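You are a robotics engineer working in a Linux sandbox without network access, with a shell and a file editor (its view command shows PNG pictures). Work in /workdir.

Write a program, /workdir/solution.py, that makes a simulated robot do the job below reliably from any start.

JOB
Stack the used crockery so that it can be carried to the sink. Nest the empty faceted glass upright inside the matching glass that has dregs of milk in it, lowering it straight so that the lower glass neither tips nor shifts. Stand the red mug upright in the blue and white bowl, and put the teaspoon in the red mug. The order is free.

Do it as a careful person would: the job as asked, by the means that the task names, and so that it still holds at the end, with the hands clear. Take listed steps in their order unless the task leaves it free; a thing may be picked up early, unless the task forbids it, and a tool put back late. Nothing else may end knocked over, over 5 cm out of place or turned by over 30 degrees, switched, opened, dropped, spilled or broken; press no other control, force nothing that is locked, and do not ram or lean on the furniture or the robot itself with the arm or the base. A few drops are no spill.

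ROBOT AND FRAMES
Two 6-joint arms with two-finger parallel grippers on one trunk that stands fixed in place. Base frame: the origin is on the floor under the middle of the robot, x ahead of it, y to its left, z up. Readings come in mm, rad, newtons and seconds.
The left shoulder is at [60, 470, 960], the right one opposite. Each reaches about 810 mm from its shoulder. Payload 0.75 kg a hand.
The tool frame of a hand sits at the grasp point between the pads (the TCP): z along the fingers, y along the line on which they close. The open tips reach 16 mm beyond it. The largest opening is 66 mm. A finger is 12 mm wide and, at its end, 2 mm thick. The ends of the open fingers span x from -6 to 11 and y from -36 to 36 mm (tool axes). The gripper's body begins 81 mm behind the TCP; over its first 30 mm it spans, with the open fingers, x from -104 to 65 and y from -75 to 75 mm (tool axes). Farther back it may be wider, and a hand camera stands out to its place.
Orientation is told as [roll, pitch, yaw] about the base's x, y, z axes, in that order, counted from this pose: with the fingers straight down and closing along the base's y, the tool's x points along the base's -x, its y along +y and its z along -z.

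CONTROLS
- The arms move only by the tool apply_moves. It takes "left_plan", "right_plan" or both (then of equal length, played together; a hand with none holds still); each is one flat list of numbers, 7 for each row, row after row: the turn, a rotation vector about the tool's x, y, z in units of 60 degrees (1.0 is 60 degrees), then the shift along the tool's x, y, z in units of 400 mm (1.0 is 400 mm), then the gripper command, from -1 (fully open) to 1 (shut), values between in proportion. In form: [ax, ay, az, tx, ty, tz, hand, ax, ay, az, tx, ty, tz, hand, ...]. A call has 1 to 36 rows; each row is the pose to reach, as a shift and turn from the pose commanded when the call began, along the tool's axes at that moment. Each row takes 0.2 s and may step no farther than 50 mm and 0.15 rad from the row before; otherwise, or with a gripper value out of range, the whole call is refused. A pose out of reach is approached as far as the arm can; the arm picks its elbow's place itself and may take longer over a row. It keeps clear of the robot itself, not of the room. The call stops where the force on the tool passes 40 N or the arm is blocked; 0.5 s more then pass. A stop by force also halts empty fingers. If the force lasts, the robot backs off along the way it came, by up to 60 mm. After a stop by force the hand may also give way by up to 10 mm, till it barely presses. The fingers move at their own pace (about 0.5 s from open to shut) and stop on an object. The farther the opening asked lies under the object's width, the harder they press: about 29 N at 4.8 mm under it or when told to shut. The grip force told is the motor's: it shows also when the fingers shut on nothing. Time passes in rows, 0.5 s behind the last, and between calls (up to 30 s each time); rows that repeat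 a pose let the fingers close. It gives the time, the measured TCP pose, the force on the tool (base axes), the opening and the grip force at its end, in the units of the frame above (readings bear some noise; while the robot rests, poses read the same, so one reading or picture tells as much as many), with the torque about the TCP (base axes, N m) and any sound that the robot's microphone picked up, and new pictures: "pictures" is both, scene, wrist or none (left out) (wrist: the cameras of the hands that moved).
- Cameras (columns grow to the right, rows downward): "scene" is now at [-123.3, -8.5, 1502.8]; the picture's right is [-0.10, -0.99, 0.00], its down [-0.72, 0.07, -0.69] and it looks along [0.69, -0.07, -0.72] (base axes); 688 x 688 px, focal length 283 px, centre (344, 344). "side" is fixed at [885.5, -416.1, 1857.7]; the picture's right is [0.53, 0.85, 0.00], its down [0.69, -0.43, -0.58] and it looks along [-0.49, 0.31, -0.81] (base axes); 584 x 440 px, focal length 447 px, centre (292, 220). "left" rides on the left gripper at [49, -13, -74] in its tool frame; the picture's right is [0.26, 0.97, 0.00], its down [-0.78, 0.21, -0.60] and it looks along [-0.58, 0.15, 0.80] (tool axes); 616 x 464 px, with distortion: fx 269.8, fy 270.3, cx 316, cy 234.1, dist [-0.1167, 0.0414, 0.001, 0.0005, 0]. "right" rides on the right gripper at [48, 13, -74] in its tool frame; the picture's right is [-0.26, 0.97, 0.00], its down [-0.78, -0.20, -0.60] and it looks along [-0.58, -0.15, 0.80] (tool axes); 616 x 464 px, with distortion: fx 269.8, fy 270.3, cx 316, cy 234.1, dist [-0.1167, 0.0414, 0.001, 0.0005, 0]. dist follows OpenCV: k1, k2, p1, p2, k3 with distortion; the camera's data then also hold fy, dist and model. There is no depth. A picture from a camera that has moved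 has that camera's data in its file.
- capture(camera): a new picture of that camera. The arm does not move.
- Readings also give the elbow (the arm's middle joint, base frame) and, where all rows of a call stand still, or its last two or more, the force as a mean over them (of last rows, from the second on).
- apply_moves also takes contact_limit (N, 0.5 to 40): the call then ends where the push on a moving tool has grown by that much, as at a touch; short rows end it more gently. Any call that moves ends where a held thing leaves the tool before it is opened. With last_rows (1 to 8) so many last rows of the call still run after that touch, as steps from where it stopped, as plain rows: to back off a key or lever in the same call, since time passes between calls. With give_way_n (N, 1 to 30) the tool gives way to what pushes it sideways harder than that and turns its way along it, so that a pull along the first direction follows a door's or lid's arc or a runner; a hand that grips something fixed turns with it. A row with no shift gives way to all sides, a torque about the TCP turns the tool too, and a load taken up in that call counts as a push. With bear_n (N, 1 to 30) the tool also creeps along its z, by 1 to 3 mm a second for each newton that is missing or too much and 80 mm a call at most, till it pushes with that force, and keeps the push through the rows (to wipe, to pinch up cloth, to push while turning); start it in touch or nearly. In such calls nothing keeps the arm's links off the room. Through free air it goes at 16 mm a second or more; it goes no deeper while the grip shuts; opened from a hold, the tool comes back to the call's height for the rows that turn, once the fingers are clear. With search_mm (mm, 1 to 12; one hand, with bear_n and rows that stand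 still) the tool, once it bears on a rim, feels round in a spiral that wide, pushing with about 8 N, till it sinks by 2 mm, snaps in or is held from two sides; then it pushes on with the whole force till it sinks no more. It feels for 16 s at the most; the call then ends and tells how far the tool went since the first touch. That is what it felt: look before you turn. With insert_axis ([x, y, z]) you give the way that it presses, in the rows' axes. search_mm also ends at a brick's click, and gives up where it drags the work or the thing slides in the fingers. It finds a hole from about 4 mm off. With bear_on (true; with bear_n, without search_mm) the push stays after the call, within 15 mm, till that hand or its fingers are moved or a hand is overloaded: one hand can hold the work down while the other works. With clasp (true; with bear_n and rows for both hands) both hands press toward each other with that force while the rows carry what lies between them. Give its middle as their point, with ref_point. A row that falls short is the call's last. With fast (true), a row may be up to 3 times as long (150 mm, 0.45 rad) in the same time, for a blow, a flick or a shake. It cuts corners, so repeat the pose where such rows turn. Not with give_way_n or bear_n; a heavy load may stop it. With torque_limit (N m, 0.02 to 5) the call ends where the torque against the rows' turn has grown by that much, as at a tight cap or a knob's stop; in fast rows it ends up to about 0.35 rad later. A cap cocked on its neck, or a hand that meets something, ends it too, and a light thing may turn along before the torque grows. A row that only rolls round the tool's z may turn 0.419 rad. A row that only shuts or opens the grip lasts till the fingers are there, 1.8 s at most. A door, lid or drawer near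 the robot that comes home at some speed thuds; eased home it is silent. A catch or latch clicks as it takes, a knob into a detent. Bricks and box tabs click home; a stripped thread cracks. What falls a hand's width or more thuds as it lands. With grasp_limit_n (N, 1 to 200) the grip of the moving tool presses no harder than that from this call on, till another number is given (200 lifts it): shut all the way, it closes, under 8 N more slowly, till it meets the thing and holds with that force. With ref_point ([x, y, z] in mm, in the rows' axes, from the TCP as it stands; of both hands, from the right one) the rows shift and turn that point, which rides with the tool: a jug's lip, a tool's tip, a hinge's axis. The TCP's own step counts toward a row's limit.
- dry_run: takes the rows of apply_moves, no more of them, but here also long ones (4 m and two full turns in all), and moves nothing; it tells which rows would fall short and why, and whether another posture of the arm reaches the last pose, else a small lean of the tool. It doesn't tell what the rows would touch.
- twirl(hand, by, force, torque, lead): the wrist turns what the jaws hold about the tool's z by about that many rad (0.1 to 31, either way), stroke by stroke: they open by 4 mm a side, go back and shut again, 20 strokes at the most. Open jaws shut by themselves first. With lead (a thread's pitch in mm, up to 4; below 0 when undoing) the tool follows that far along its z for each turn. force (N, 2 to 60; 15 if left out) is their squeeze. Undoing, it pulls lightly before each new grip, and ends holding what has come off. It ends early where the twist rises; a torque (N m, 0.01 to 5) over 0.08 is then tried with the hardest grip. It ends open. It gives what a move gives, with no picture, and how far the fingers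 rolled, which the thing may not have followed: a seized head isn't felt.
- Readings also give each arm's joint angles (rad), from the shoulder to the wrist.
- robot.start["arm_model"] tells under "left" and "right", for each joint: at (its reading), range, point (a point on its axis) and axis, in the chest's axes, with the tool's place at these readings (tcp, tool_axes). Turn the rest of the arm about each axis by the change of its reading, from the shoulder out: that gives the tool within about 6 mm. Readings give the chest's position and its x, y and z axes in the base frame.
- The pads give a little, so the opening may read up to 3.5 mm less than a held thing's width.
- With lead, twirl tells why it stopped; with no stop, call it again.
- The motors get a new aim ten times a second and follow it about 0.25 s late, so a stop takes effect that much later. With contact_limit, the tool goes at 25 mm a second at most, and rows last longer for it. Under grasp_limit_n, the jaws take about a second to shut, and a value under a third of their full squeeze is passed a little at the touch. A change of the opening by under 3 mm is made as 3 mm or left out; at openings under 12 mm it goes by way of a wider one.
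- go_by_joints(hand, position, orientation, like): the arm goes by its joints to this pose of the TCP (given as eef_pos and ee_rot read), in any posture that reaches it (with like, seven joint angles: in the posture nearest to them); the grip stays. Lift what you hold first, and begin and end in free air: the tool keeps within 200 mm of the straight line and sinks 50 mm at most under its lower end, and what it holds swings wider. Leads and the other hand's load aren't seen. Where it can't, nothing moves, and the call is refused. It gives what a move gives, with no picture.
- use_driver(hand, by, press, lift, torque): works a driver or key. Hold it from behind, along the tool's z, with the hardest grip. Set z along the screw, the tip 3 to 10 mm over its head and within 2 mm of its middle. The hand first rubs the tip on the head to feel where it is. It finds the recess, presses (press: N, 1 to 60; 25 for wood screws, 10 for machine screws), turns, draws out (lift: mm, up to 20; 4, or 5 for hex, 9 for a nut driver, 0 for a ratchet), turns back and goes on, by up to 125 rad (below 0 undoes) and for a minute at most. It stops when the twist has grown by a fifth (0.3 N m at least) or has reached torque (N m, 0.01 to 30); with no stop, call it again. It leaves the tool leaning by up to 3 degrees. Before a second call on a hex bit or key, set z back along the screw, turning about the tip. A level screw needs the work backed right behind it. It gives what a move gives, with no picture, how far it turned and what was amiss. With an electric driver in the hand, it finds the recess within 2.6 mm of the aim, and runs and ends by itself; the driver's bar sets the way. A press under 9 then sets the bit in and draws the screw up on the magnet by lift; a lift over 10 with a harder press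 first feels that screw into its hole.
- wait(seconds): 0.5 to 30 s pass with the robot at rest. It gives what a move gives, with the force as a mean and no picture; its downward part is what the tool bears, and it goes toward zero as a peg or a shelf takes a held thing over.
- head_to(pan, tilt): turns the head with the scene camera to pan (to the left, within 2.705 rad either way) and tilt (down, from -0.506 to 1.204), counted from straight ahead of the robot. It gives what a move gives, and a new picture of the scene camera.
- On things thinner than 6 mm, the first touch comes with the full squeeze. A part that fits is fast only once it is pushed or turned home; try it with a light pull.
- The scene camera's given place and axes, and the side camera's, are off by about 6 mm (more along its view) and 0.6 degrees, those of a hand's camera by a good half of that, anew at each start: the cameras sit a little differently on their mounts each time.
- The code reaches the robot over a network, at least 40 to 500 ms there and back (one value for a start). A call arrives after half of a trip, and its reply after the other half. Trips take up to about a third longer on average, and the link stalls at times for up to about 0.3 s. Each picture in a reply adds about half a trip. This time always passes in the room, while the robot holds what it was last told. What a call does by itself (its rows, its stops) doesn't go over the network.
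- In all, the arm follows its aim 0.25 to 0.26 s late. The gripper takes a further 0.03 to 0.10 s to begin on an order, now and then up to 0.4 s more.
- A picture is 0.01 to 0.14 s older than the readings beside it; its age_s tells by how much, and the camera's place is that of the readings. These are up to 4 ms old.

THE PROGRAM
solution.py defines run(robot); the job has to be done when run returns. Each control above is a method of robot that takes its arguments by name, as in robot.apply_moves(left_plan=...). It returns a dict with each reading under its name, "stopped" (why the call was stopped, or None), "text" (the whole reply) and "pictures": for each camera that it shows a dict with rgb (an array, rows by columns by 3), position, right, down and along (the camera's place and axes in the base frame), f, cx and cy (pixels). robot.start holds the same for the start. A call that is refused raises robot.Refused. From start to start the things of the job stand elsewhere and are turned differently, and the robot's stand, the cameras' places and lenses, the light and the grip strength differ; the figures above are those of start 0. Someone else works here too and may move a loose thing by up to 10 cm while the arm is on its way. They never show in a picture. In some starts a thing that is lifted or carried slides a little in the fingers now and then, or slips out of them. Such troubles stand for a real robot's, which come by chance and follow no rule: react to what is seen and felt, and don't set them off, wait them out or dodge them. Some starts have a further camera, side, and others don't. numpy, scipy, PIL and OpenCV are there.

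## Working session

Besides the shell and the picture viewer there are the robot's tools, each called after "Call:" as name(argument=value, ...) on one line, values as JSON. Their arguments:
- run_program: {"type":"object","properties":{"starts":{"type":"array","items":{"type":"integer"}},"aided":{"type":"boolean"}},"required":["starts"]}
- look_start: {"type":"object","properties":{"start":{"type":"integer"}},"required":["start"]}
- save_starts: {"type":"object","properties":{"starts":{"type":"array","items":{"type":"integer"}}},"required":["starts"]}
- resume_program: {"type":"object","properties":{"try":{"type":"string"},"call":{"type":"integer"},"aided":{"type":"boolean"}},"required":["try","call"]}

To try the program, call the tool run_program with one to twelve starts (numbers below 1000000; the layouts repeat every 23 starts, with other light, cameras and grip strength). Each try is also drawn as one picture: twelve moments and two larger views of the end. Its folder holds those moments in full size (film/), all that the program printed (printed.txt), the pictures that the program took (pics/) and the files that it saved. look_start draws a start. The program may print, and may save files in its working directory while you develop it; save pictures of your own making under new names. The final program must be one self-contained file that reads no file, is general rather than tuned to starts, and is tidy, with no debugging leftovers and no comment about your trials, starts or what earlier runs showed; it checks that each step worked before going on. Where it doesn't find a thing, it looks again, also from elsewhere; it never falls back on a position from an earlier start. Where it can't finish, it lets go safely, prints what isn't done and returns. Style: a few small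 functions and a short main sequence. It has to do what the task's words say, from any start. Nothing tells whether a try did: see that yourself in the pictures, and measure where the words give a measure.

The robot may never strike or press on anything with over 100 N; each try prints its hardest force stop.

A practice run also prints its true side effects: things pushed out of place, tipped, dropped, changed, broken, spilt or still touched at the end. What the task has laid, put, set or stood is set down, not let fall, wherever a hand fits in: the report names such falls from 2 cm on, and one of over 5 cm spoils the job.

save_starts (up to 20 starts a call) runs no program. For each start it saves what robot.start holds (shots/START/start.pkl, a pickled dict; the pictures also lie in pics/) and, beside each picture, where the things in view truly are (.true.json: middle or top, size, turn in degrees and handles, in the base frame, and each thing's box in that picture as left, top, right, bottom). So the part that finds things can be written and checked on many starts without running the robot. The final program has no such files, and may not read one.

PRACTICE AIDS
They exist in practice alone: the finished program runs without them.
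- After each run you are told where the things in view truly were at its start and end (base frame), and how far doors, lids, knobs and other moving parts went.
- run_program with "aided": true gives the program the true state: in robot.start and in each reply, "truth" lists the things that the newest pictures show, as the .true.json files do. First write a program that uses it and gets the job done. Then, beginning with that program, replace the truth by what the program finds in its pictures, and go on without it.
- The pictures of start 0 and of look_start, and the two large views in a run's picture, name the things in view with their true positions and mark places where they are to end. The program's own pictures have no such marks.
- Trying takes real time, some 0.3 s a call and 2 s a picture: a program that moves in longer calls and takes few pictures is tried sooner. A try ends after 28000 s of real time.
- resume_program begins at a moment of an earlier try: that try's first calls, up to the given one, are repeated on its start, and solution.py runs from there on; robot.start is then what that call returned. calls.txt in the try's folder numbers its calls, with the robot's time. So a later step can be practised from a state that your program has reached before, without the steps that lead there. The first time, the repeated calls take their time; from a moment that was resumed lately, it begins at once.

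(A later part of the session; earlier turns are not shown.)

```bash
cd /workdir && ls && wc -l src/*.py core.py && cat dev_solution.py && cat dev_lay.py
```

```text
__pycache__
ba.py
build.sh
core.py
core_new.py
core_old.py
core_prev.py
crop2.py
crops.py
dev.py
dev_lay.py
dev_solution.py
ed.py
harness.py
kin.py
lm.py
lv.py
mont.py
p1.py
p2.py
p3.py
p4.py
p5.py
p6.py
p7.py
pics
runs
sh.sh
shots
solution.py
src
src_bak5
src_bak6
src_bak7
src_bak8
src_bak9
start0
t1.py
t10.py
t11.py
t12.py
t13.py
t14.py
t15.py
t16.py
t17.py
t18.py
t19.py
t2.py
t20.py
t21.py
t22.py
t23.py
t24.py
t25.py
t26.py
t27.py
t28.py
t29.py
t3.py
t30.py
t31.py
t32.py
t33.py
t34.py
t35.py
t36.py
t37.py
t38.py
t39.py
t4.py
t40.py
t41.py
t42.py
t43.py
t44.py
t45.py
t46.py
t47.py
t48.py
t49.py
t5.py
t50.py
t51.py
t52.py
t53.py
t54.pkl
t54.py
t55.py
t56.py
t57.pkl
t57.py
t58.py
t59.py
t6.py
t60.py
t61.py
t62.py
t63.py
t64.py
t65.py
t66.py
t67.py
t68.py
t69.py
t7.py
t8.py
t9.py
tab.py
v
vis.py
   137 src/a_geom.py
   188 src/b_view.py
   156 src/c_find.py
   223 src/d_things.py
   196 src/e_hand.py
   104 src/f_plan.py
   239 src/g_job.py
  1243 core.py
  2486 total
import sys; sys.path.insert(0,'/workdir')
import harness, core
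run = harness.wrap(core.run)
import sys; sys.path.insert(0,'/workdir')
import harness, core
from core import *
def lay(kitchen, thing, target, rng):
    locate(kitchen, target, None); locate(kitchen, thing, None)
    others = kitchen.others(thing); p0 = thing.pose
    ways = [(h, g) for h in kitchen.hands for c, g in thing.grasps(h.side) if abs(g[2,0]) < .7 and abs(g[2,0]) > .45]
    ways = [(h, g) for h, g in ways if pose_costs(h, (p0 @ g)[None], others)[0] < 10]
    lean = thing.lying * DEG; z = COUNTER + (thing.ring.radius + 1.3) * np.sin(lean)
    for _ in range(3000):
        c = (target.pose[:2,3] + p0[:2,3]) / 2 + rng.normal(size=2) * 60
        roll = rng.choice([-62, 62]) * DEG if thing.handle else rng.uniform(-3, 3)
        T = pose((*c, z)) @ turn_z(rng.uniform(0, 6.283)) @ turn_y(lean) @ pose((0, 0, 45)) @ turn_z(roll); T[2,3] = z
        O = carry(T, thing.outline())
        if O[:,0].min() < kitchen.edge + 30 or O[:,0].max() > kitchen.edge + 250 or clearance(O * (1,1,0), others).min() < 20: continue
        ok = [(h, g) for h, g in ways if pose_costs(h, np.array([T @ g, before_mouth(T) @ g]), others).max() < 3]
        if ok: break
    else: harness.print('LAY impossible'); return True
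    hand, g = ok[rng.integers(len(ok))]
    locate(kitchen, thing, hand); kitchen.make_way_for(hand)
    pick_up(hand, thing, g); carry_to(kitchen, hand, T); hand.look()
    hand.settle(raised(T @ inv(hand.hold), 20)); hand.lower(raised(T @ inv(hand.hold), -8))
    hand.let_go(); hand.slide(pose(T[:3,2] * 35) @ hand.tool, 5); withdraw(hand)
    thing.pose = pose((*(carry(T, (0,0,-45))[:2] + rng.normal(size=2) * 35), COUNTER + thing.height))
    harness.print('LAID', thing.name, T[:3,3], 'mouth', round(heading(T[:,2]) / DEG))
    return True
def job(robot):
    glass = Vessel("empty glass", (GLASS_RIM, GLASS_LEDGE, GLASS_FLOOR), (90, 117), pinch=21, depth=-3, lying=78)
    milk_glass = Vessel("glass with milk", (GLASS_RIM, GLASS_LEDGE), (90,), milk=True)
    mug = Vessel("red mug", (MUG_RIM, MUG_FLOOR), (95, 109), tint=RED, handle=True, pinch=27, depth=14)
    bowl = Vessel("bowl", (BOWL_RIM,), (68,), tint=BLUE)
    kitchen = Kitchen(robot, [bowl, mug, milk_glass, glass, Spoon()])
    persist(2, kitchen.get_bearings)
    rng = np.random.default_rng(int(robot.start['pictures']['scene']['rgb'].sum()))
    for thing, target in ((glass, milk_glass), (mug, bowl)):
        persist(1, lay, kitchen, thing, target, rng)
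        if not persist(3, put, kitchen, thing, target): core.print('NOT DONE', thing.name)
    persist(3, recover, kitchen)
run = harness.wrap(job)
```

```bash
cd /workdir && cat src/a_geom.py src/b_view.py src/c_find.py
```

```text
"""Stack the used crockery: glass into glass, mug into bowl, teaspoon into mug.

The head camera finds the things roughly. Each hand then works by its own camera, whose true
pose it gets from the grain of the counter, because the arms' readings are some degrees off.
Lengths are in mm, angles in rad, and poses are 4x4 matrices in the base frame.
"""
import itertools
from dataclasses import dataclass

import cv2
import numpy as np
from scipy.optimize import least_squares
from scipy.spatial.transform import Rotation

COUNTER = 920.0
UP = np.array([0.0, 0.0, 1.0])
DEG = np.pi / 180


class Trouble(Exception):
    """A step did not work out."""


# ---------------------------------------------------------------- geometry

def pose(position=(0, 0, 0), turn=(0, 0, 0)):
    """Pose from a position and a rotation vector."""
    T = np.eye(4)
    T[:3, :3] = cv2.Rodrigues(np.array(turn, float))[0]
    T[:3, 3] = position
    return T


def poses_at(points):
    poses = np.tile(np.eye(4), points.shape[:-1] + (1, 1))
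    poses[..., :3, 3] = points
    return poses


def turn_x(angle):
    return pose(turn=(angle, 0, 0))


def turn_y(angle):
    return pose(turn=(0, angle, 0))


def turn_z(angle):
    return pose(turn=(0, 0, angle))


def turns(degrees):
    """Turns about z all the way round, so many degrees apart."""
    return np.array([turn_z(angle * DEG) for angle in range(0, 360, degrees)])


def turn_of(T):
    return Rotation.from_matrix(T[:3, :3]).as_rotvec()


def carry(T, points):
    return np.asarray(points) @ T[:3, :3].T + T[:3, 3]


def nudged(T, change):
    """T shifted by change[:3] and turned about its own origin by change[3:] (base axes)."""
    out = pose(turn=change[3:]) @ T
    out[:3, 3] = T[:3, 3] + change[:3]
    return out


def raised(T, height):
    return pose(UP * height) @ T


def difference(T, base):
    """The change that nudges base to T."""
    return np.r_[T[:3, 3] - base[:3, 3], turn_of(T @ inv(base))]


def heading(vector):
    return np.arctan2(vector[1], vector[0])


def is_askew(T):
    return T[2, 2] < np.cos(14 * DEG)


def spokes(count):
    angles = np.arange(count) * 2 * np.pi / count
    return np.stack([np.cos(angles), np.sin(angles), 0 * angles], -1)


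def level_grid(middle, half, height, step):
    """Points of a level square or rectangle; rows run along x and columns along y."""
    x, y = (m + np.arange(-h, h + step / 2, step) for m, h in zip(middle, np.ones(2) * half))
    return np.stack(np.broadcast_arrays(x[:, None], y, height), -1)


inv, norm = np.linalg.inv, np.linalg.norm
FINGERS_DOWN = turn_y(np.pi)


# ---------------------------------------------------------------- arm

UPPER_ARM, FOREARM, WRIST_TO_TCP, ELBOW_OFFSET = 305.9, 300.0, 200.0, 0.1974
WRIST_REACH = 577.0
JOINT_LOW = np.array([-2.0, -1.2, 0.8, -2.9, 0.2, -2.95])
JOINT_HIGH = np.array([2.0, 1.15, 2.75, 2.9, 2.12, 2.95])


def shoulder(side):
    return np.array([60.0, 470.0 if side == "left" else -470.0, 960.0])


def wrist(side, T):
    """Where the wrist is at this tool pose, seen from the shoulder."""
    return T[..., :3, 3] - WRIST_TO_TCP * T[..., :3, 2] - shoulder(side)


def forward(side, joints):
    """Tool pose at six joint angles, counted as on the right arm."""
    pan, lift, elbow, roll, pitch, spin = joints
    return (pose(shoulder(side)) @ turn_z(pan) @ turn_y(lift + ELBOW_OFFSET) @ pose(UP * UPPER_ARM)
            @ turn_y(elbow - ELBOW_OFFSET) @ pose(UP * FOREARM)
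            @ turn_z(roll) @ turn_y(pitch) @ turn_z(spin) @ pose(UP * WRIST_TO_TCP))


def inverse(side, T):
    """Joint angles for a tool pose, or for each in a list; beyond its reach the arm comes out straight."""
    x, y, z = wrist(side, T).T
    cosine = (x * x + y * y + z * z - UPPER_ARM ** 2 - FOREARM ** 2) / (2 * UPPER_ARM * FOREARM)
    pan, bend = np.arctan2(y, x), np.arccos(np.clip(cosine, -1, 1))
    lift = np.arctan2(np.hypot(x, y), z) - np.arctan2(FOREARM * np.sin(bend), UPPER_ARM + FOREARM * cosine)
    M = (Rotation.from_euler("ZY", np.transpose([pan, lift + bend])).inv().as_matrix() @ T[..., :3, :3]).T
    return np.transpose([pan, lift - ELBOW_OFFSET, bend + ELBOW_OFFSET, np.arctan2(M[2, 1], M[2, 0]),
                         np.arccos(np.clip(M[2, 2], -1, 1)), np.arctan2(M[1, 2], -M[0, 2])])


# ---------------------------------------------------------------- pictures

GREY = (1 / 3, 1 / 3, 1 / 3)


class View:
    """A picture, as logarithms of its colours with nan where it is masked, and its camera."""

    def __init__(self, picture):
        self.tone = np.log(picture["rgb"].astype(np.float32) + 10)
        self.focal = np.array([picture["f"], picture.get("fy", picture["f"])])
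        self.centre = np.array([picture["cx"], picture["cy"]]) - 0.5
        self.dist = picture.get("dist", np.zeros(5))
        self.camera = pose(picture["position"])
        axes = np.array([picture["right"], picture["down"], picture["along"]]).T
        self.camera[:3, :3] = Rotation.from_matrix(axes).as_matrix()

    def pixels(self, points):
        x, y, z = np.moveaxis(carry(inv(self.camera), points).astype(np.float32), -1, 0)
        x, y = x / np.maximum(z, 1), y / np.maximum(z, 1)
        k1, k2, p1, p2, k3 = self.dist
        r2 = np.minimum(x * x + y * y, 4)
        gain = 1 + r2 * (k1 + r2 * (k2 + r2 * k3)) + 2 * (p1 * y + p2 * x)
        return np.stack([x * gain + p2 * r2, y * gain + p1 * r2], -1) * self.focal + self.centre

    def sample(self, points, mix=GREY):
        """This mix of the colours, or these columns of mixes, where the points appear."""
        pixels = self.pixels(points).astype(np.float32)
        flat = np.resize(pixels, (pixels.size // 2000 + 1, 1000, 2))
        values = cv2.remap(self.tone, flat, None, cv2.INTER_LINEAR, borderValue=(np.nan,) * 3)
        return values.reshape(-1, 3)[:pixels.size // 2].reshape(pixels.shape[:-1] + (3,)) @ np.float32(mix)

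    def pixel_size(self, point):
        return norm(point - self.camera[:3, 3]) / self.focal[0]

    def behind(self, point, height):
        """Where the line of sight through a point has this height."""
        sight = point - self.camera[:3, 3]
        return point + sight * (height - point[2]) / sight[2]

    def hide(self, points):
        """Mask what lies within the outline of these points."""
        cv2.fillConvexPoly(self.tone, cv2.convexHull(self.pixels(points).astype(np.int32)), (np.nan,) * 3)


def finger_points(gap, slack=0.0, step=6.0):
    """Corners of cuts through both fingers in the tool frame: (finger, cut, corner, xyz)."""
    back = np.arange(-slack, 72, step)
    cuts = [[(3.5 + edge * (5 + flare * b + slack), gap / 2 + thick * b + out, 16 - b)
             for flare, thick, out in ((0.36, 0.08, -slack), (0.2, 0.5, 2 + slack))
             for edge in (-1, 1)] for b in back]
    return np.array([cuts, np.multiply(cuts, (1, -1, 1))])


def hand_view(picture, tool, mount, gap):
    """A hand camera's view with the tool at this pose, and the fingers masked."""
    view = View(picture)
    view.camera = tool @ mount
    for finger in finger_points(gap, slack=1.5):
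        for near, far in zip(finger, finger[1:]):
            view.hide(carry(tool, np.r_[near, far]))
    return view


def calibrate_mount(pictures, mount):
    """The camera's true pose on the hand, from the outline of the wide open fingertips."""
    corners = np.array([(-11.9, 36.5, -12.4), (-1.5, 33.2, 16), (8.8, 33.2, 16), (9, 34.5, 16),
                        (12.2, 46.6, -5.2)])
    edges = [(corners[0], corners[1], (-1, -1, 0)), (corners[1], corners[2], (0, -1, 0)),
             (corners[3], corners[4], (1, 0, 0))]
    outline = np.array([[(a + (b - a) * t + np.multiply(out, s)) * (1, side, 1)
                         for a, b, out in edges for t in np.linspace(0.1, 0.9, 8) for side in (1, -1)]
                        for s in (-0.6, 0.6)])
    views = [View(picture) for picture in pictures]
    for view in views:
        view.camera = mount
    best = np.zeros(3)
    for step, count in ((1.0, 11), (0.25, 5)):
        shifts = best + step * np.array(list(itertools.product(range(-count, count + 1), repeat=3)))
        score = 0
        for view in views:
            inside, outside = view.sample(outline[:, None] - shifts[:, None], np.eye(3))
            score = score + np.minimum(np.nan_to_num(norm(outside - inside, axis=-1)), 0.4).mean(1)
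        best = shifts[np.argmax(score)]
    return pose(best) @ mount


def grain(view, points):
    """The counter's fine grain at a grid of points, and where it can be seen."""
    grey = view.sample(points)
    seen = cv2.erode(np.isfinite(grey).astype(np.uint8), np.ones((7, 7)))
    grey = np.nan_to_num(grey, nan=4.5)
    detail = cv2.GaussianBlur(grey, (0, 0), 0.8) - cv2.GaussianBlur(grey, (0, 0), 3.0)
    return np.clip(detail, -0.08, 0.08), seen


def match_grain(a, b, edge, reach, patch=11):
    """Spots of the counter that both views show, as rays in the frames of their cameras."""
    middle = (a.camera[:3, 3] + b.camera[:3, 3]) / 2
    step = max(a.camera[2, 3] - COUNTER, b.camera[2, 3] - COUNTER) / a.focal[0]
    points = level_grid(middle, 320 * step, COUNTER, step)
    (first, first_seen), (second, second_seen) = grain(a, points), grain(b, points)
    usable = cv2.erode(first_seen & second_seen & (points[..., 0] > edge + 10), np.ones((2 * patch + 1,) * 2))
    wide = patch + int(reach / step)
    pairs = []
    for i, j in itertools.product(range(wide, len(points) - wide, 16), repeat=2):
        if not usable[i, j]:
            continue
        fit = cv2.matchTemplate(second[i - wide:i + wide + 1, j - wide:j + wide + 1],
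                                first[i - patch:i + patch + 1, j - patch:j + patch + 1],
                                cv2.TM_CCOEFF_NORMED)
        u, v = np.unravel_index(fit.argmax(), fit.shape)
        if fit[u, v] > 0.45 and 0 < min(u, v) and max(u, v) < len(fit) - 1:
            shift = np.array([u + peak_offset(*fit[u - 1:u + 2, v]), v + peak_offset(*fit[u, v - 1:v + 2])])
            pairs.append((points[i, j], points[i, j] + np.r_[shift - wide + patch, 0] * step))
    if len(pairs) < 15:
        return None
    pairs = np.array(pairs)
    _, good = cv2.findHomography(pairs[:, 0, :2].copy(), pairs[:, 1, :2].copy(), cv2.RANSAC, 0.7 * step)
    if good is None or good.sum() < 15:
        return None
    pairs = pairs[good.ravel() > 0][::good.sum() // 80 + 1]
    return carry(inv(a.camera), pairs[:, 0]), carry(inv(b.camera), pairs[:, 1])


def peak_offset(before, peak, after):
    return 0.5 * (before - after) / np.minimum(before - 2 * peak + after, -1e-6)


class Survey:
    """An arm's true geometry: the errors of its joints and of its camera's seat are fitted so
    that its pictures agree on the level counter."""

    DOUBT = np.repeat([1.5 * DEG, 2.5 * DEG, 1.5, 0.5 * DEG], 3)

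    def __init__(self, side, mount, edge):
        self.side, self.mount, self.edge = side, mount, edge
        self.errors = np.zeros(12)
        self.views, self.readings, self.matches = [], [], {}

    def tool(self, joints):
        """The true tool pose at these joint readings."""
        return forward(self.side, joints + self.errors[:6]) @ pose(*self.errors[6:].reshape(2, 3))

    def joints(self, tool):
        """The joint readings at this true tool pose."""
        return inverse(self.side, tool @ inv(pose(*self.errors[6:].reshape(2, 3)))) - self.errors[:6]

    def add(self, view, joints):
        """Take in a view and tie it to some earlier ones, as far as they fit."""
        apart = [norm(difference(view.camera, old.camera) * (1, 1, 1, 30, 30, 30)) for old in self.views]
        order = [i for i in np.argsort(apart) if 25 < apart[i] < 300]
        new = len(self.views)
        self.views.append(view)
        self.readings.append(joints)
        for reach in (16, 4) if order else ():
            for old in order[:2] + order[2:][len(order) // 3:][:1]:
                rays = match_grain(self.views[old], view, self.edge, reach)
                if rays is not None:
                    self.matches[old, new] = rays
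            self.adjust()
        while self.matches:
            strains = [np.sqrt(np.mean(off ** 2)) for off in self.misfits(self.errors)[2:]]
            if max(strains) < 1.2:
                break
            del self.matches[list(self.matches)[np.argmax(strains)]]
            self.adjust()

    def misfits(self, errors):
        """How unlikely these errors are in themselves, and how many pixels each match is off."""
        self.errors, parts = errors, []
        tools = [self.tool(joints) for joints in self.readings]
        for view, tool in zip(self.views, tools):
            view.camera = tool @ self.mount
        for (i, j), (rays, seen) in self.matches.items():
            a, b = self.views[i], self.views[j]
            rays = rays @ a.camera[:3, :3].T
            spots = carry(inv(b.camera), a.camera[:3, 3] + rays * (COUNTER - a.camera[2, 3]) / rays[:, 2:])
            parts.append(((spots[:, :2] / spots[:, 2:] - seen[:, :2] / seen[:, 2:]) * b.focal).ravel())
        shift = (tools[0] - forward(self.side, self.readings[0]))[:3, 3]
        return [errors / self.DOUBT, shift / 4] + parts

    def adjust(self):
        fit = least_squares(lambda share: np.concatenate(self.misfits(share * self.DOUBT)),
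                            self.errors / self.DOUBT, max_nfev=5)
        self.misfits(fit.x * self.DOUBT)


# ---------------------------------------------------------------- finding things

@dataclass(frozen=True)
class Ring:
    """A circle that shows on a vessel, so deep under the rim: a dark line of some width, or
    else a step in brightness. One behind opaque walls shows only through a mouth of some radius."""
    radius: float
    mix: tuple
    clear: float
    line: float = 0.0
    depth: float = 0.0
    mouth: float = 0.0

    def contrast(self, view, rims, rays, offsets=0.0):
        """How the circle stands out along these rays, with 1 for clearly and nan for hidden."""
        outward = (rims[..., :3, :3] @ rays[..., None])[..., 0]
        points = rims[..., :3, 3] - self.depth * rims[..., :3, 2] + (self.radius + offsets) * outward
        middle = points.reshape(-1, 3).mean(0)
        across = np.cross(np.cross(rims[..., :3, 2], outward), view.camera[:3, 3] - middle)
        width = max(self.line or 1.2, (1.6 if self.line else 1.2) * view.pixel_size(middle))
        across *= width / norm(across, axis=-1, keepdims=True)
        steps = (-1, -0.25, 0.25, 1) if self.line else (-1, 1)
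        inner, *on, outer = view.sample(np.array([points + s * across for s in steps]), self.mix)
        contrast = (np.minimum(inner, outer) - sum(on) / 2 if self.line else inner - outer) / self.clear
        if self.mouth:
            eye = view.camera[:3, 3] - rims[..., :3, 3]
            height = (eye * rims[..., :3, 2]).sum(-1, keepdims=True)
            entry = eye + (points - view.camera[:3, 3]) * height / (height + self.depth)
            contrast = np.where(norm(entry, axis=-1) < self.mouth, contrast, np.nan)
        return contrast

    def score(self, view, rims):
        """The share of the circle that stands out, for each of these poses of the rim."""
        total = seen = 0
        for spoke in spokes(36):
            contrast = self.contrast(view, rims, spoke)
            total, seen = total + np.nan_to_num(np.clip(contrast, -0.3, 1)), seen + np.isfinite(contrast)
        return total / np.maximum(seen, 18)

    def trace(self, view, rim, reach):
        """Spots within reach of the circle at which it stands out, and how many were looked for."""
        rays, offsets = spokes(90), np.linspace(-reach, reach, 33)
        contrast = cv2.GaussianBlur(self.contrast(view, rim, rays[:, None], offsets[:, None]), (9, 1), 0)
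        seen, peak = np.isfinite(contrast).all(1), np.nan_to_num(contrast).argmax(1)
        found = seen & (np.nan_to_num(contrast).max(1) > 0.4) & (peak > 0) & (peak < 32)
        return carry(rim, rays * (self.radius + offsets[peak, None]) - UP * self.depth)[found], seen.sum()

    def misses(self, view, rim, spots):
        """By how much the lines of sight to these spots miss the circle."""
        back = pose(UP * self.depth) @ inv(rim)
        eye = carry(back, view.camera[:3, 3])
        lines = carry(back, spots) - eye
        return norm(eye - lines * eye[2] / lines[:, 2:], axis=1) - self.radius


def fit_rim(view, rings, rim, doubt):
    """The pose near rim at which the rings fit best, given how far each of its six parts may
    be off, and the share that agrees with it of what shows of the first ring, or of the first two."""
    noise, share = max(1.0, view.pixel_size(rim[:3, 3])), np.zeros(6)

    def moved(share):
        return rim @ pose(*(share * doubt).reshape(2, 3))

    for reach in (4, 2.5, 2):
        traces = [ring.trace(view, moved(share), reach * noise) for ring in rings]

        def misfit(share):
            return np.concatenate([ring.misses(view, moved(share), spots) / noise
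                                   for ring, (spots, _) in zip(rings, traces)] + [2 * share])

        share = least_squares(misfit, share, loss="soft_l1").x
    hits, tries = np.cumsum([((abs(ring.misses(view, moved(share), spots)) < 1.5 * noise).sum(), looked_for)
                             for ring, (spots, looked_for) in zip(rings[:2], traces)], 0).T
    return moved(share), max(hits / np.maximum(tries, 30))


def scattered(doubt, spread, count=3000):
    """Small changes of a pose, from none up to so many times the doubt in its six parts."""
    changes = np.random.default_rng(0).normal(size=(count, 6)) * doubt * np.linspace(0, spread, count)[:, None]
    poses = poses_at(changes[:, :3])
    poses[:, :3, :3] = Rotation.from_rotvec(changes[:, 3:]).as_matrix()
    return poses


GLASS_RIM = Ring(40.4, GREY, 0.17, line=3.0)
GLASS_LEDGE = Ring(36.0, GREY, 0.17, line=2.2, depth=22)
GLASS_FLOOR = Ring(27.3, GREY, 0.15, line=2.0, depth=80)
MILK = Ring(27.0, GREY, 0.5)
MUG_RIM = Ring(38.3, (0, 0.5, 0.5), 0.5)
MUG_FLOOR = Ring(33.7, GREY, -0.15, depth=84.5, mouth=34)
BOWL_RIM = Ring(74.0, (1, 0, 0), 0.5)
RED, BLUE = (1.7, -0.85, -0.85), (-10, 0, 10)
MILK_LEVEL = COUNTER + 17


def peaks(score, poses, apart, count=12):
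    """The highest local peaks of a map of scores, each with its pose."""
    tops = score >= cv2.dilate(score, np.ones((2 * apart + 1,) * 2))
    return sorted(zip(score[tops], poses[tops]), key=lambda peak: -peak[0])[:count]


def spoon_edges():
    """Points on the outlines of the spoon's handle and of its bowl, each with its way outward."""
    x, turn = np.r_[-69, -68.3, -66.5, np.linspace(-63, 19, 13)], np.linspace(2.7, 0, 16)
    half = np.interp(x, (-69, -68.3, -66.5, -63, -50, 10), (0, 2, 3.6, 4.3, 4.1, 2.2))
    x, half = np.array([x, 47 + 23 * np.cos(turn)]), np.array([half, 14.3 * np.sin(turn)])
    points = np.stack([x, half, np.interp(x, (-70, -50, 15, 30, 70), (2.5, 3.5, 13, 10, 9))], -1)
    out = np.cross(UP, np.gradient(points, axis=1))
    out /= norm(out, axis=-1, keepdims=True)
    return [np.concatenate([part, part * (1, -1, 1)], 1) for part in (points, out)]


def sharpness(view, poses, edges, clear, unseen):
    """How much of each of these outlines shows as a change of colour, for each pose of their thing."""
    points, out = edges
    width = max(0.7, view.pixel_size(poses[0, :3, 3]))
    inside, outside = (view.sample((points + side * width * out) @ poses[:, None, :3, :3].swapaxes(2, 3)
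                                   + poses[:, None, None, :3, 3], np.eye(3)) for side in (-1, 1))
    return np.nan_to_num(np.minimum(norm(outside - inside, axis=-1) / clear, 1), nan=unseen).mean(-1)


def oddness(view, points, step):
    """From 0 to 1, how unlike the counter round it each point of a level grid looks."""
    colours = view.sample(points, np.array([GREY, (-3, 3, 0), (0, 2, -2)]).T)
    seen = np.isfinite(colours).all(-1)
    colours = np.nan_to_num(colours - np.ma.median(np.ma.masked_invalid(colours), 1, keepdims=True).filled(0))
    around = cv2.medianBlur(np.clip(128 + 80 * colours, 0, 255).astype(np.uint8), int(25 / step) * 2 + 1)
    odd = norm(cv2.GaussianBlur(colours, (0, 0), 1.2 / step) - (around - 127.5) / 80, axis=-1)
    return np.where(seen, np.clip(odd / np.median(odd[seen]) / 3 - 0.4, 0, 1), 0.15).astype(np.float32)


def match_spoon(view, middle, reach):
    """Poses round a point at which something like a handle and a bowl lies, the likeliest first."""
    step, half = max(1.5, 0.6 * view.pixel_size(middle)), 100
    points = level_grid(middle, np.add(reach, half), COUNTER, step)
    odd, size, eye = oddness(view, points, step), int(half / step), view.camera[:3, 3] - middle
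    scores = []
    for turn in turns(5):
        score = 1
        for edge, out, depths in zip(*spoon_edges(), ((-2.5, -2), (-9, -5, -2))):
            kernel = np.zeros((2 * size + 1,) * 2, np.float32)
            for offset, weight in [(depth, 1 / len(depths)) for depth in depths] + [(5, -0.5), (7, -0.5)]:
                spots = eye + (carry(turn, edge + offset * out) - eye) * eye[2] / (eye[2] - edge[:, 2:])
                np.add.at(kernel, tuple(np.clip(np.rint(spots[:, :2].T / step).astype(int), -size, size) + size), weight)
            score = score * np.maximum(cv2.filter2D(odd, -1, kernel), 0)[size:-size, size:-size]
        scores.append(score)
    return peaks(np.max(scores, 0), poses_at(points[size:-size, size:-size]) @ turns(5)[np.argmax(scores, 0)], int(40 / step))


def find_edge(view):
    """Where the counter begins: its front is lighter than the cupboard under it."""
    points = level_grid((350, 0), (200, 300), COUNTER - 38, 3)
    rows = np.ma.median(np.ma.masked_invalid(view.sample(points, (0, 0.5, 0.5))), 1)
    return points[(rows[2:] - rows[:-2]).argmax() + 1, 0, 0]
```

```bash
cd /workdir && cat src/d_things.py src/e_hand.py
```

```text
# ---------------------------------------------------------------- the things

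STANDING = np.array([5, 5, 1e-3, 1e-5, 1e-5, 1e-5])
CLOSE_BY = np.array([5, 5, 3, 1e-5, 1e-5, 1e-5])
LOOSE = np.array([4, 4, 3, 4 * DEG, 4 * DEG, 1e-5])
PINCHED = np.array([2, 0.6, 3, 1.5 * DEG, 3 * DEG, 1 * DEG])


@dataclass(eq=False)
class Vessel:
    """A round piece of crockery. Its pose is that of the middle of its rim, with x toward a
    handle; its levels are the rim's heights on the counter and in the vessel that it goes into.
    The fingers pinch so much of its wall, and on its side it lies at so many degrees."""
    name: str
    rings: tuple
    levels: tuple
    tint: tuple = None
    milk: bool = False
    handle: bool = False
    pinch: float = 0.0
    depth: float = 0.0
    lying: float = 90.0
    pose: np.ndarray = None
    gaps, sink, leeway, strip = (1.0, 14.0), 0, 14, 310

    def __post_init__(self):
        self.ring, self.height, self.opaque = self.rings[0], self.levels[0], self.tint is not None
        self.lying_level = (self.ring.radius + 1) * np.sin(self.lying * DEG)
        self.posts = np.array([(0, 0, 0, self.ring.radius + 3)] + [(55, 0, -8, 25)] * self.handle)

    def outline(self):
        rays = spokes(16)
        body = np.r_[rays * (self.ring.radius + 3), rays * self.ring.radius - UP * self.height]
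        return np.r_[body, [(78, 0, -15), (78, 0, -60)]] if self.handle else body

    def is_raised(self, rim):
        return rim[2, 3] > COUNTER + self.height + 7

    def looks_right(self, view, rim):
        """Whether the vessel with this rim has the colour, or the milk or none, that it should."""
        if self.opaque:
            wall = [spokes(36) * (self.ring.radius + 1 - 0.1 * depth) - UP * depth for depth in (0, 3, 10, 25)]
            return (view.sample(carry(rim, wall), self.tint) > 1).any(0).mean() > 0.15 or self.ring.score(view, rim) > 0.9
        pool = level_grid(rim[:2, 3], 4 * max(1, view.pixel_size(rim[:3, 3])), MILK_LEVEL, 1.5)
        milk = MILK.score(view, poses_at(pool)).max() > 0.45
        stacked = max(self.ring.score(view, poses_at(pool + UP * rise)).max() for rise in (102, 106)) > 0.4
        return np.isfinite(view.sample(pool)).any() and (milk or stacked) == (self.milk or self.is_raised(rim))

    def candidates(self, view, middle, reach):
        """Poses round a point at which the view shows such a vessel, the likeliest first."""
        step = max(1.5, 0.7 * view.pixel_size(middle))
        rims = poses_at(level_grid(middle, reach, middle[2], step))
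        score = self.ring.score(view, rims)
        if self.milk:
            score += cv2.dilate(MILK.score(view, raised(rims, MILK_LEVEL - middle[2])), np.ones((7, 7)))
        return [rim for _, rim in sorted(peaks(score, rims, int(30 / step)),
                                         key=lambda peak: -peak[0] - 0.35 * self.looks_right(view, peak[1]))]

    def askew_candidates(self, view, middle):
        """The same for a vessel that lies with its mouth toward the camera, or leans in the bowl."""
        half, toward, tops = self.height / 2, heading(view.camera[:3, 3] - middle), []
        level = self.lying_level - half * np.cos(self.lying * DEG)
        rests = list(itertools.product([level], [150], range(-70, 71, 10), [self.lying]))
        if self.opaque:
            rests += itertools.product([self.levels[-1] - half], [60], range(0, 360, 15), range(15, 60, 10))
        for level, reach, yaw, lean in rests:
            rims = (poses_at(level_grid(middle, reach, COUNTER + level, 2.5))
                    @ (turn_z(toward + yaw * DEG) @ turn_y(lean * DEG) @ pose(UP * half)))
            tops += peaks(self.ring.score(view, rims), rims, 10, count=2)
        tops = sorted(tops, key=lambda peak: -peak[0])[:12]
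        rims = [self.best_of(view, rim @ scattered(LOOSE, 2)) for _, rim in tops]
        return sorted(rims, key=lambda rim: -self.score(view, rim))

    def score(self, view, rims):
        return sum(ring.score(view, rims) for ring in self.rings)

    def best_of(self, view, rims, handicaps=0):
        return rims[np.argmax(self.score(view, rims) - handicaps)]

    def measure(self, view, near, doubt=STANDING):
        """The exact pose close to this one, or None if the view does not show the vessel there."""
        if is_askew(near):
            return self.measure_askew(view, near)
        for level in sorted(self.levels, key=lambda level: abs(COUNTER + level - near[2, 3])):
            if (rim := self.measure_at(view, near, level, doubt)) is not None:
                return rim
        return None

    def measure_at(self, view, near, level, doubt=STANDING):
        loose = level > self.height
        middles = [view.behind(near[:3, 3], COUNTER + level + rise) for rise in ((0, 4, 8) if loose else (0,))]
        rims = np.concatenate([poses_at(level_grid(at, 12, at[2], 1)).reshape(-1, 4, 4) for at in middles])
        rim = rims[self.ring.score(view, rims).argmax()] @ turn_z(heading(near[:, 0]))
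        if loose and self.opaque:
            rim = self.best_of(view, rim @ scattered(LOOSE * (0.3, 0.3, 1, 1, 1, 1), 2))
        rim, agreement = fit_rim(view, self.rings[:2], rim, LOOSE if loose else doubt)
        return rim if agreement > (0.6 if loose or self.handle else 0.45) and self.is_raised(rim) == loose else None

    def measure_askew(self, view, near):
        rim, agreement = fit_rim(view, self.rings, self.best_of(view, near @ scattered(LOOSE, 2.5)), LOOSE)
        if rim[2, 2] < np.cos(68 * DEG):
            rim[:3, 3] = view.behind(rim[:3, 3], COUNTER + self.lying_level)
        return rim if agreement > (0.7 if self.opaque else 0.55) else None

    def measure_held(self, view, tool, hold, gap):
        """The vessel's pose in the hand, where it may have slid from this hold; None if it is not there."""
        def best_near(tool):
            rim = self.best_of(view, tool @ scattered(PINCHED, 2.5) @ hold)
            return self.best_of(view, tool @ scattered(PINCHED, 0.7) @ inv(tool) @ rim)

        slides = np.array([0, 7, 14, 21])
        rims = np.array([best_near(raised(tool, -slide)) for slide in slides])
        rim, agreement = fit_rim(view, self.rings, self.best_of(view, rims, 0.02 * slides), LOOSE)
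        return inv(tool) @ rim if agreement > 0.45 else None

    def has_moved(self, view):
        """Whether the little that shows past a load rules out the vessel's place, or fits another far better."""
        ring, level = (MILK, MILK_LEVEL) if self.milk else (self.ring, self.pose[2, 3])
        points = level_grid(self.pose[:2, 3], 102, level, 1.5)
        contrast = ring.contrast(view, poses_at(points)[:, :, None], spokes(90))
        support = np.nansum(np.clip(contrast, -0.3, 1) - 0.2, -1)
        return support[norm((points - self.pose[:3, 3])[..., :2], axis=-1) < 8].max() < max(support.max() - 13, -0.6)

    def turned(self, views, rim):
        """The rim's pose, turned so that its x points to where the views show a handle."""
        if not self.handle:
            return rim
        bow = np.array([(50, 0, -15), (60, 0, -16), (68, 0, -23), (72, 0, -35), (70, 0, -50), (60, 0, -66)])
        rims = rim @ turns(4)
        points = np.array([[carry(T, bow + (0, aside, 0)) for T in rims] for aside in (0, 13, -13)])
        score = 0
        for view in views:
            on, left, right = np.clip(np.nan_to_num(view.sample(points, self.tint)) - 0.6, 0, 0.6)
            score = score + np.maximum(on - np.maximum(left, right), 0).mean(1)
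        return rims[score.argmax()]

    def grasps(self, side):
        """Ways to pinch the wall at the rim, as (cost, tool pose in the vessel's frame). A glass
        has to be held so that the camera sees its floor."""
        for azimuth, facing, tilt in itertools.product(range(-165, 181, 15), (1, -1), range(-40, 51, 10)):
            averted = (facing > 0) == (side == "left")
            if abs(azimuth) > 50 if self.handle else 20 * averted <= tilt <= 40:
                yield (((tilt - 5) / 22) ** 2 + 0.5 * (tilt < 0) + 0.3 * averted,
                       turn_z(azimuth * DEG) @ pose((self.ring.radius, 0, -self.pinch / 2 * np.cos(tilt * DEG)))
                       @ turn_z(facing * np.pi / 2) @ FINGERS_DOWN @ turn_y(tilt * DEG)
                       @ pose((-3.5, 0, self.pinch / 2 - 16)))

    def seats(self, target):
        """Poses at rest in the target."""
        seat = pose((-6.5 * self.handle, 0, COUNTER + self.levels[1]))
        return pose((*target.pose[:2, 3], 0)) @ turns(15) @ seat

    def is_in(self, view, target):
        """Whether the view shows the vessel upright in the target."""
        rim = self.measure_at(view, self.seats(target)[0], self.levels[1])
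        if rim is None or rim[2, 2] < np.cos(9.5 * DEG):
            return False
        self.pose = self.turned([view], rim)
        return True


@dataclass(eq=False)
class Spoon:
    """The teaspoon. Its pose is that of the counter under its middle, with x toward its bowl."""
    pose: np.ndarray = None
    name, height, opaque = "teaspoon", 0.0, True
    gaps, sink, depth, leeway, strip = (0.8, 14.0), 8, -3, 18, 220
    posts = np.array([(-55, 0, 14, 20), (-20, 0, 14, 20), (15, 0, 14, 20), (50, 0, 14, 24)])

    def outline(self):
        return np.array([(x, y * half, z) for x, half in ((-72, 6), (-25, 6), (20, 10), (47, 16), (72, 6))
                         for y in (-1, 1) for z in (0, 14)])

    def looks_right(self, view, T):
        return True

    def candidates(self, view, middle, reach):
        return [T for _, T in match_spoon(view, middle, reach)]

    def measure(self, view, near, doubt=STANDING):
        for spread in (2.5, 0.5):
            poses = near @ scattered((4, 2, 0, 0, 0, 2 * DEG), spread)
            scores = sharpness(view, poses, spoon_edges(), 0.3, 0.65)
            near, score = max(zip(poses, scores), key=lambda pair: pair[1].sum())
        return near if (score > (0.78, 0.6)).all() else None

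    def measure_held(self, view, tool, hold, gap):
        """The hold as the handle's end shows it; None if the spoon has slid or swung away from this one."""
        if gap < 5.3:  # Held on edge or by the neck, the handle does not show its end.
            return hold
        out = np.r_[spokes(24)[6:19], [(0, 1, 0), (0, -1, 0)] * 4]
        middles = np.r_[[(-65, 0, 3)] * 13, np.linspace((-62, 0, 3), (-50, 0, 3.5), 8)]
        holds = hold @ poses_at(level_grid((0, 0), (7, 2), 0, 1 / 3)).reshape(-1, 4, 4)
        scores = sharpness(view, tool @ holds, np.array([[middles + 4.3 * out], [out]]), 0.5, 0.4)
        return holds[scores.argmax()] if scores.max() > 0.66 else None

    def turned(self, views, T):
        return T

    def grasps(self, side):
        """Ways to pinch the handle by its edges: near its end, best with fingers that lean toward
        the bowl, or at the raised neck, where they may lean to any side."""
        ways = [(-30, 0, 0), (-48, 0, 0), *itertools.product([0], (0, 180), range(-30, 31, 15))]
        for (along, facing, aside), lean in itertools.product(ways, range(-50, 41, 5)):
            height = 5 * abs(np.sin(lean * DEG)) + AJAR / 2 * abs(np.sin(aside * DEG))
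            yield (((lean - 25) / 30) ** 2 + 3 * (along < -40) if along else 4 + (lean / 40) ** 2 + (aside / 20) ** 2,
                   pose((along, 0, height)) @ turn_z(facing * DEG) @ FINGERS_DOWN @ turn_y(-lean * DEG)
                   @ turn_x(aside * DEG) @ pose((-3.5, 0, -16)))

    def seats(self, target):
        """Poses with the tip on the mug's floor, so steep that the fingers are over its mouth too."""
        return np.concatenate([pose(carry(target.pose, -UP * 45)) @ turns(15) @ pose((11, 0, -44))
                               @ turn_y(pitch * DEG) @ pose((-70, 0, -9)) for pitch in (80, 74)])

    def is_in(self, view, target):
        """Whether the view shows sharp edges in the mug's mouth, besides the edge of its floor."""
        mouth, eye = level_grid((0, 0), 40, 0, 1.0), carry(inv(target.pose), view.camera[:3, 3])
        floor = norm((eye + (mouth - eye) * (1 + MUG_FLOOR.depth / eye[2]))[..., :2], axis=-1)
        grey = view.sample(carry(target.pose, mouth))
        sharp = abs(cv2.GaussianBlur(grey, (0, 0), 1) - cv2.GaussianBlur(grey, (0, 0), 2)) > 0.045
        return sharp[(norm(mouth, axis=-1) < 31) & (abs(floor - MUG_FLOOR.radius) > 8)].mean() > 0.045


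# ---------------------------------------------------------------- hands

WIDE_OPEN, AJAR = 66.0, 28.0
APPROACH = 28.0
CLEAR_OF_ALL = COUNTER + 160
SAG = np.array([0.0, 0.014, -0.002, 0.0, 0.003, 0.0])
SLACK = np.array([0.002, 0.015, 0.006, 0.0025, 0.0035, 0.003])


class Hand:
    """One arm. Its moves take true poses and allow for the slack that friction gives the joints."""

    def __init__(self, robot, side, edge):
        self.robot, self.side, self.reply = robot, side, robot.start
        self.aim, self.opening, self.sag = self.read, WIDE_OPEN, SAG
        self.load = self.hold = None
        self.open_pictures = [robot.start["pictures"][side]]
        self.told_mount = inv(self.read) @ View(self.open_pictures[0]).camera
        self.survey = Survey(side, self.told_mount, edge)

    @property
    def read(self):
        T = pose(self.reply[self.side + "_eef_pos"])
        T[:3, :3] = Rotation.from_euler("xyz", self.reply[self.side + "_ee_rot"]).as_matrix()
        return T @ FINGERS_DOWN

    @property
    def joints(self):
        return inverse(self.side, self.read)

    @property
    def tool(self):
        return self.survey.tool(self.joints)

    @property
    def gap(self):
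        return self.reply[self.side + "_finger_gap"]

    def room(self, T):
        """How far the tightest joint stays from the end of its working range at this pose."""
        joints = self.survey.joints(T)
        return np.minimum(joints - JOINT_LOW, JOINT_HIGH - joints).min(-1)

    def within_reach(self, T):
        """The pose, drawn level toward the shoulder as far as the arm's length asks for."""
        x, y, z = wrist(self.side, T).T
        excess = np.maximum(1 - np.sqrt(np.maximum(WRIST_REACH ** 2 - z * z, 0)) / np.hypot(x, y), 0)
        return poses_at(np.transpose(-excess * np.array([x, y, 0 * z]))) @ T

    def send(self, aims):
        """Command these poses in turn, and check that the arm was not stopped and kept its load."""
        path = [self.aim]
        for aim in aims:
            start, change = path[-1], difference(aim, path[-1])
            count = int(max(norm(change[:3]) / 45, norm(change[3:]) / 0.145)) + 1
            path += [nudged(start, change * (i + 1) / count) for i in range(count)]
        for first in range(1, len(path), 36):
            rows = inv(self.aim) @ np.array(path[first:first + 36])
            plan = [np.r_[turn_of(row) / (60 * DEG), row[:3, 3] / 400, 1 - 2 * self.opening / WIDE_OPEN]
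                    for row in rows]
            try:
                self.reply = self.robot.apply_moves(**{self.side + "_plan": np.ravel(plan).tolist()})
            except self.robot.Refused as refusal:
                raise Trouble(f"the {self.side} arm refuses a move: {refusal}") from None
            self.aim = self.read if self.reply["stopped"] else self.aim @ rows[-1]
            if self.load and not self.load.gaps[0] < self.gap < self.load.gaps[1]:
                lost, self.load, self.sag = self.load, None, SAG
                lost.pose = pose((*(self.tool @ self.hold)[:2, 3], COUNTER + lost.height))
                raise Trouble(f"the {lost.name} is not between the fingers")
            if self.reply["stopped"]:
                raise Trouble(f"the {self.side} arm {self.reply['stopped']}")

    def follow(self, path):
        """Go through these true poses, aiming each joint ahead by as much as it will trail."""
        start = last = self.joints
        lag, aims = last - inverse(self.side, self.aim), []
        for joints in np.minimum([self.survey.joints(T) for T in path], JOINT_HIGH + 0.06):
            weight = np.array([0, 0.015 * joints[1], 0, 0, 0, 0])
            lag = np.clip(lag - 20 * (joints - last), self.sag - SLACK, self.sag + SLACK + 2 * weight)
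            aims += [forward(self.side, q - lag) for q in ([joints] if aims else [last, joints])]
            last = joints
        self.send(aims + aims[-1:])
        self.sag = self.sag + 0.7 * (abs(last - start) > 0.002) * np.clip(self.joints - last, -0.02, 0.02)

    def lowest(self, T):
        """The height of the lowest point of the load, or else of the fingertips, at this pose."""
        points = carry(self.hold, self.load.outline()) if self.load else [(0, 0, 16)]
        return carry(T, points)[:, 2].min()

    def at_height(self, T, floor):
        return self.within_reach(raised(T, floor - self.lowest(T)))

    def lifted(self, T, floor):
        return self.at_height(T, max(floor, self.lowest(T)))

    def arc(self, target):
        """The tool poses from here to the target if all joints turn evenly."""
        start, end = self.joints, self.survey.joints(target)
        count = int(max(abs(end - start).sum() / 0.14, norm((target - self.tool)[:3, 3]) / 25)) + 1
        return [self.survey.tool(joints) for joints in np.linspace(start, end, count + 1)]

    def route(self, target):
        """That arc, bent so that the load goes straight and leans no more than at its ends."""
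        arc = self.arc(target)
        for T, between in zip(arc, np.linspace(arc[0], target, len(arc))):
            T = pose(turn=np.cross(T[:3, :3] @ between[2, :3], UP)) @ T
            yield pose(((between - T) @ self.hold)[:3, 3]) @ T

    def swing(self, target):
        """Move along the arc to a pose, but never lower than at the lower end."""
        target = self.within_reach(target)
        floor = min(self.lowest(self.tool), self.lowest(target))
        self.follow([self.lifted(T, floor) for T in self.arc(target)[1:]])

    def slide(self, target, step=12.0):
        """Move in a straight line, by so many mm a row."""
        start = self.tool
        change = difference(target, start)
        count = int(max(norm(change[:3]) / step, norm(change[3:]) / 0.05)) + 1
        self.follow([nudged(start, change * (i + 1) / count) for i in range(count)])

    def settle(self, target):
        """Slide to a pose in free air, and correct what is left over."""
        for _ in range(3):
            self.slide(target)
            if norm(difference(target, self.tool) * (1, 1, 0.5, 80, 80, 40)) < 1.3:
                break

    def lower(self, target):
        """Go straight down toward a pose in ever shorter moves till the hand is borne and stays
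        behind, and stop pressing; gives the height over that pose at which it ends."""
        def aim_at(*heights):
            self.send([forward(self.side, self.survey.joints(raised(target, h)) - lag) for h in heights])
            return (self.tool - target)[2, 3]

        self.slide(raised(self.tool, -6), 3)
        lag, pressed = self.joints - inverse(self.side, self.aim), -6
        height = left = (self.tool - target)[2, 3]
        while left > 1.5 and pressed < (4 if self.load and left < 25 else 7):
            step = np.clip(left / 4.5, 3, 8)
            height -= step
            sunk = left - (left := aim_at(height + step / 2, height, height))
            pressed = 0 if sunk > step / 2 else pressed + step - sunk
        return aim_at(height + pressed) if pressed > 2 else left

    def grip(self, opening):
        self.opening = opening
        self.send([self.aim] * 3)

    def let_go(self):
        self.load, self.sag = None, SAG
        self.grip(AJAR)

    def look(self):
        """Take a picture: empty, the hand learns from it where it is, else how it holds its load."""
        picture = self.robot.capture(camera=self.side)["pictures"][self.side]
        if self.opening == WIDE_OPEN and len(self.open_pictures) < 4:
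            self.open_pictures.append(picture)
            self.survey.mount = calibrate_mount(self.open_pictures, self.told_mount)
        view = hand_view(picture, self.tool, self.survey.mount, self.gap)
        if self.load is None:
            self.survey.add(view, self.joints)
            return view
        if (hold := self.load.measure_held(view, self.tool, self.hold, self.gap)) is None:
            raise Trouble(f"the {self.load.name} does not show in the hand")
        self.hold = hold
        if self.load.opaque:
            view.hide(carry(self.tool @ hold, self.load.outline()))
        return view

    def lookout(self, point, distance, spin=0.0, toward=None):
        """The steepest pose within easy reach from which the fingers point at this point, or slant
        at it toward a heading."""
        outward = pose(point) @ turn_z(heading(point - shoulder(self.side)) if toward is None else toward)
        poses = [outward @ FINGERS_DOWN @ turn_y(-tilt * DEG) @ turn_z(spin) @ pose(-UP * distance)
                 for tilt in range(0 if toward is None else 35, 56, 5)]
        return self.lifted(max(poses, key=lambda T: min(self.room(T), 0.15)), CLEAR_OF_ALL)

    def park(self):
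        home = pose(shoulder(self.side) + (230, 0, 210)) @ FINGERS_DOWN
        if norm(difference(home, self.tool) * (1, 1, 1, 200, 200, 200)) > 50:
            self.swing(home)

    def calibrate(self):
        """Look at the counter from several poses till the pictures fit together."""
        for ahead, aside, distance, spin in ((90, 90, 230, 0), (120, 110, 190, 0.3), (130, 90, 190, -0.6),
                                             (150, 150, 200, 0), (160, 200, 180, 0.5), (120, 180, 220, 0)):
            y = shoulder(self.side)[1]
            self.swing(self.lookout(np.array([self.survey.edge + ahead, y - np.sign(y) * aside, COUNTER]),
                                    distance, spin))
            self.look()
            if len(self.survey.matches) > 1:
                return True
        raise Trouble(f"the {self.side} camera cannot make out the counter")
```

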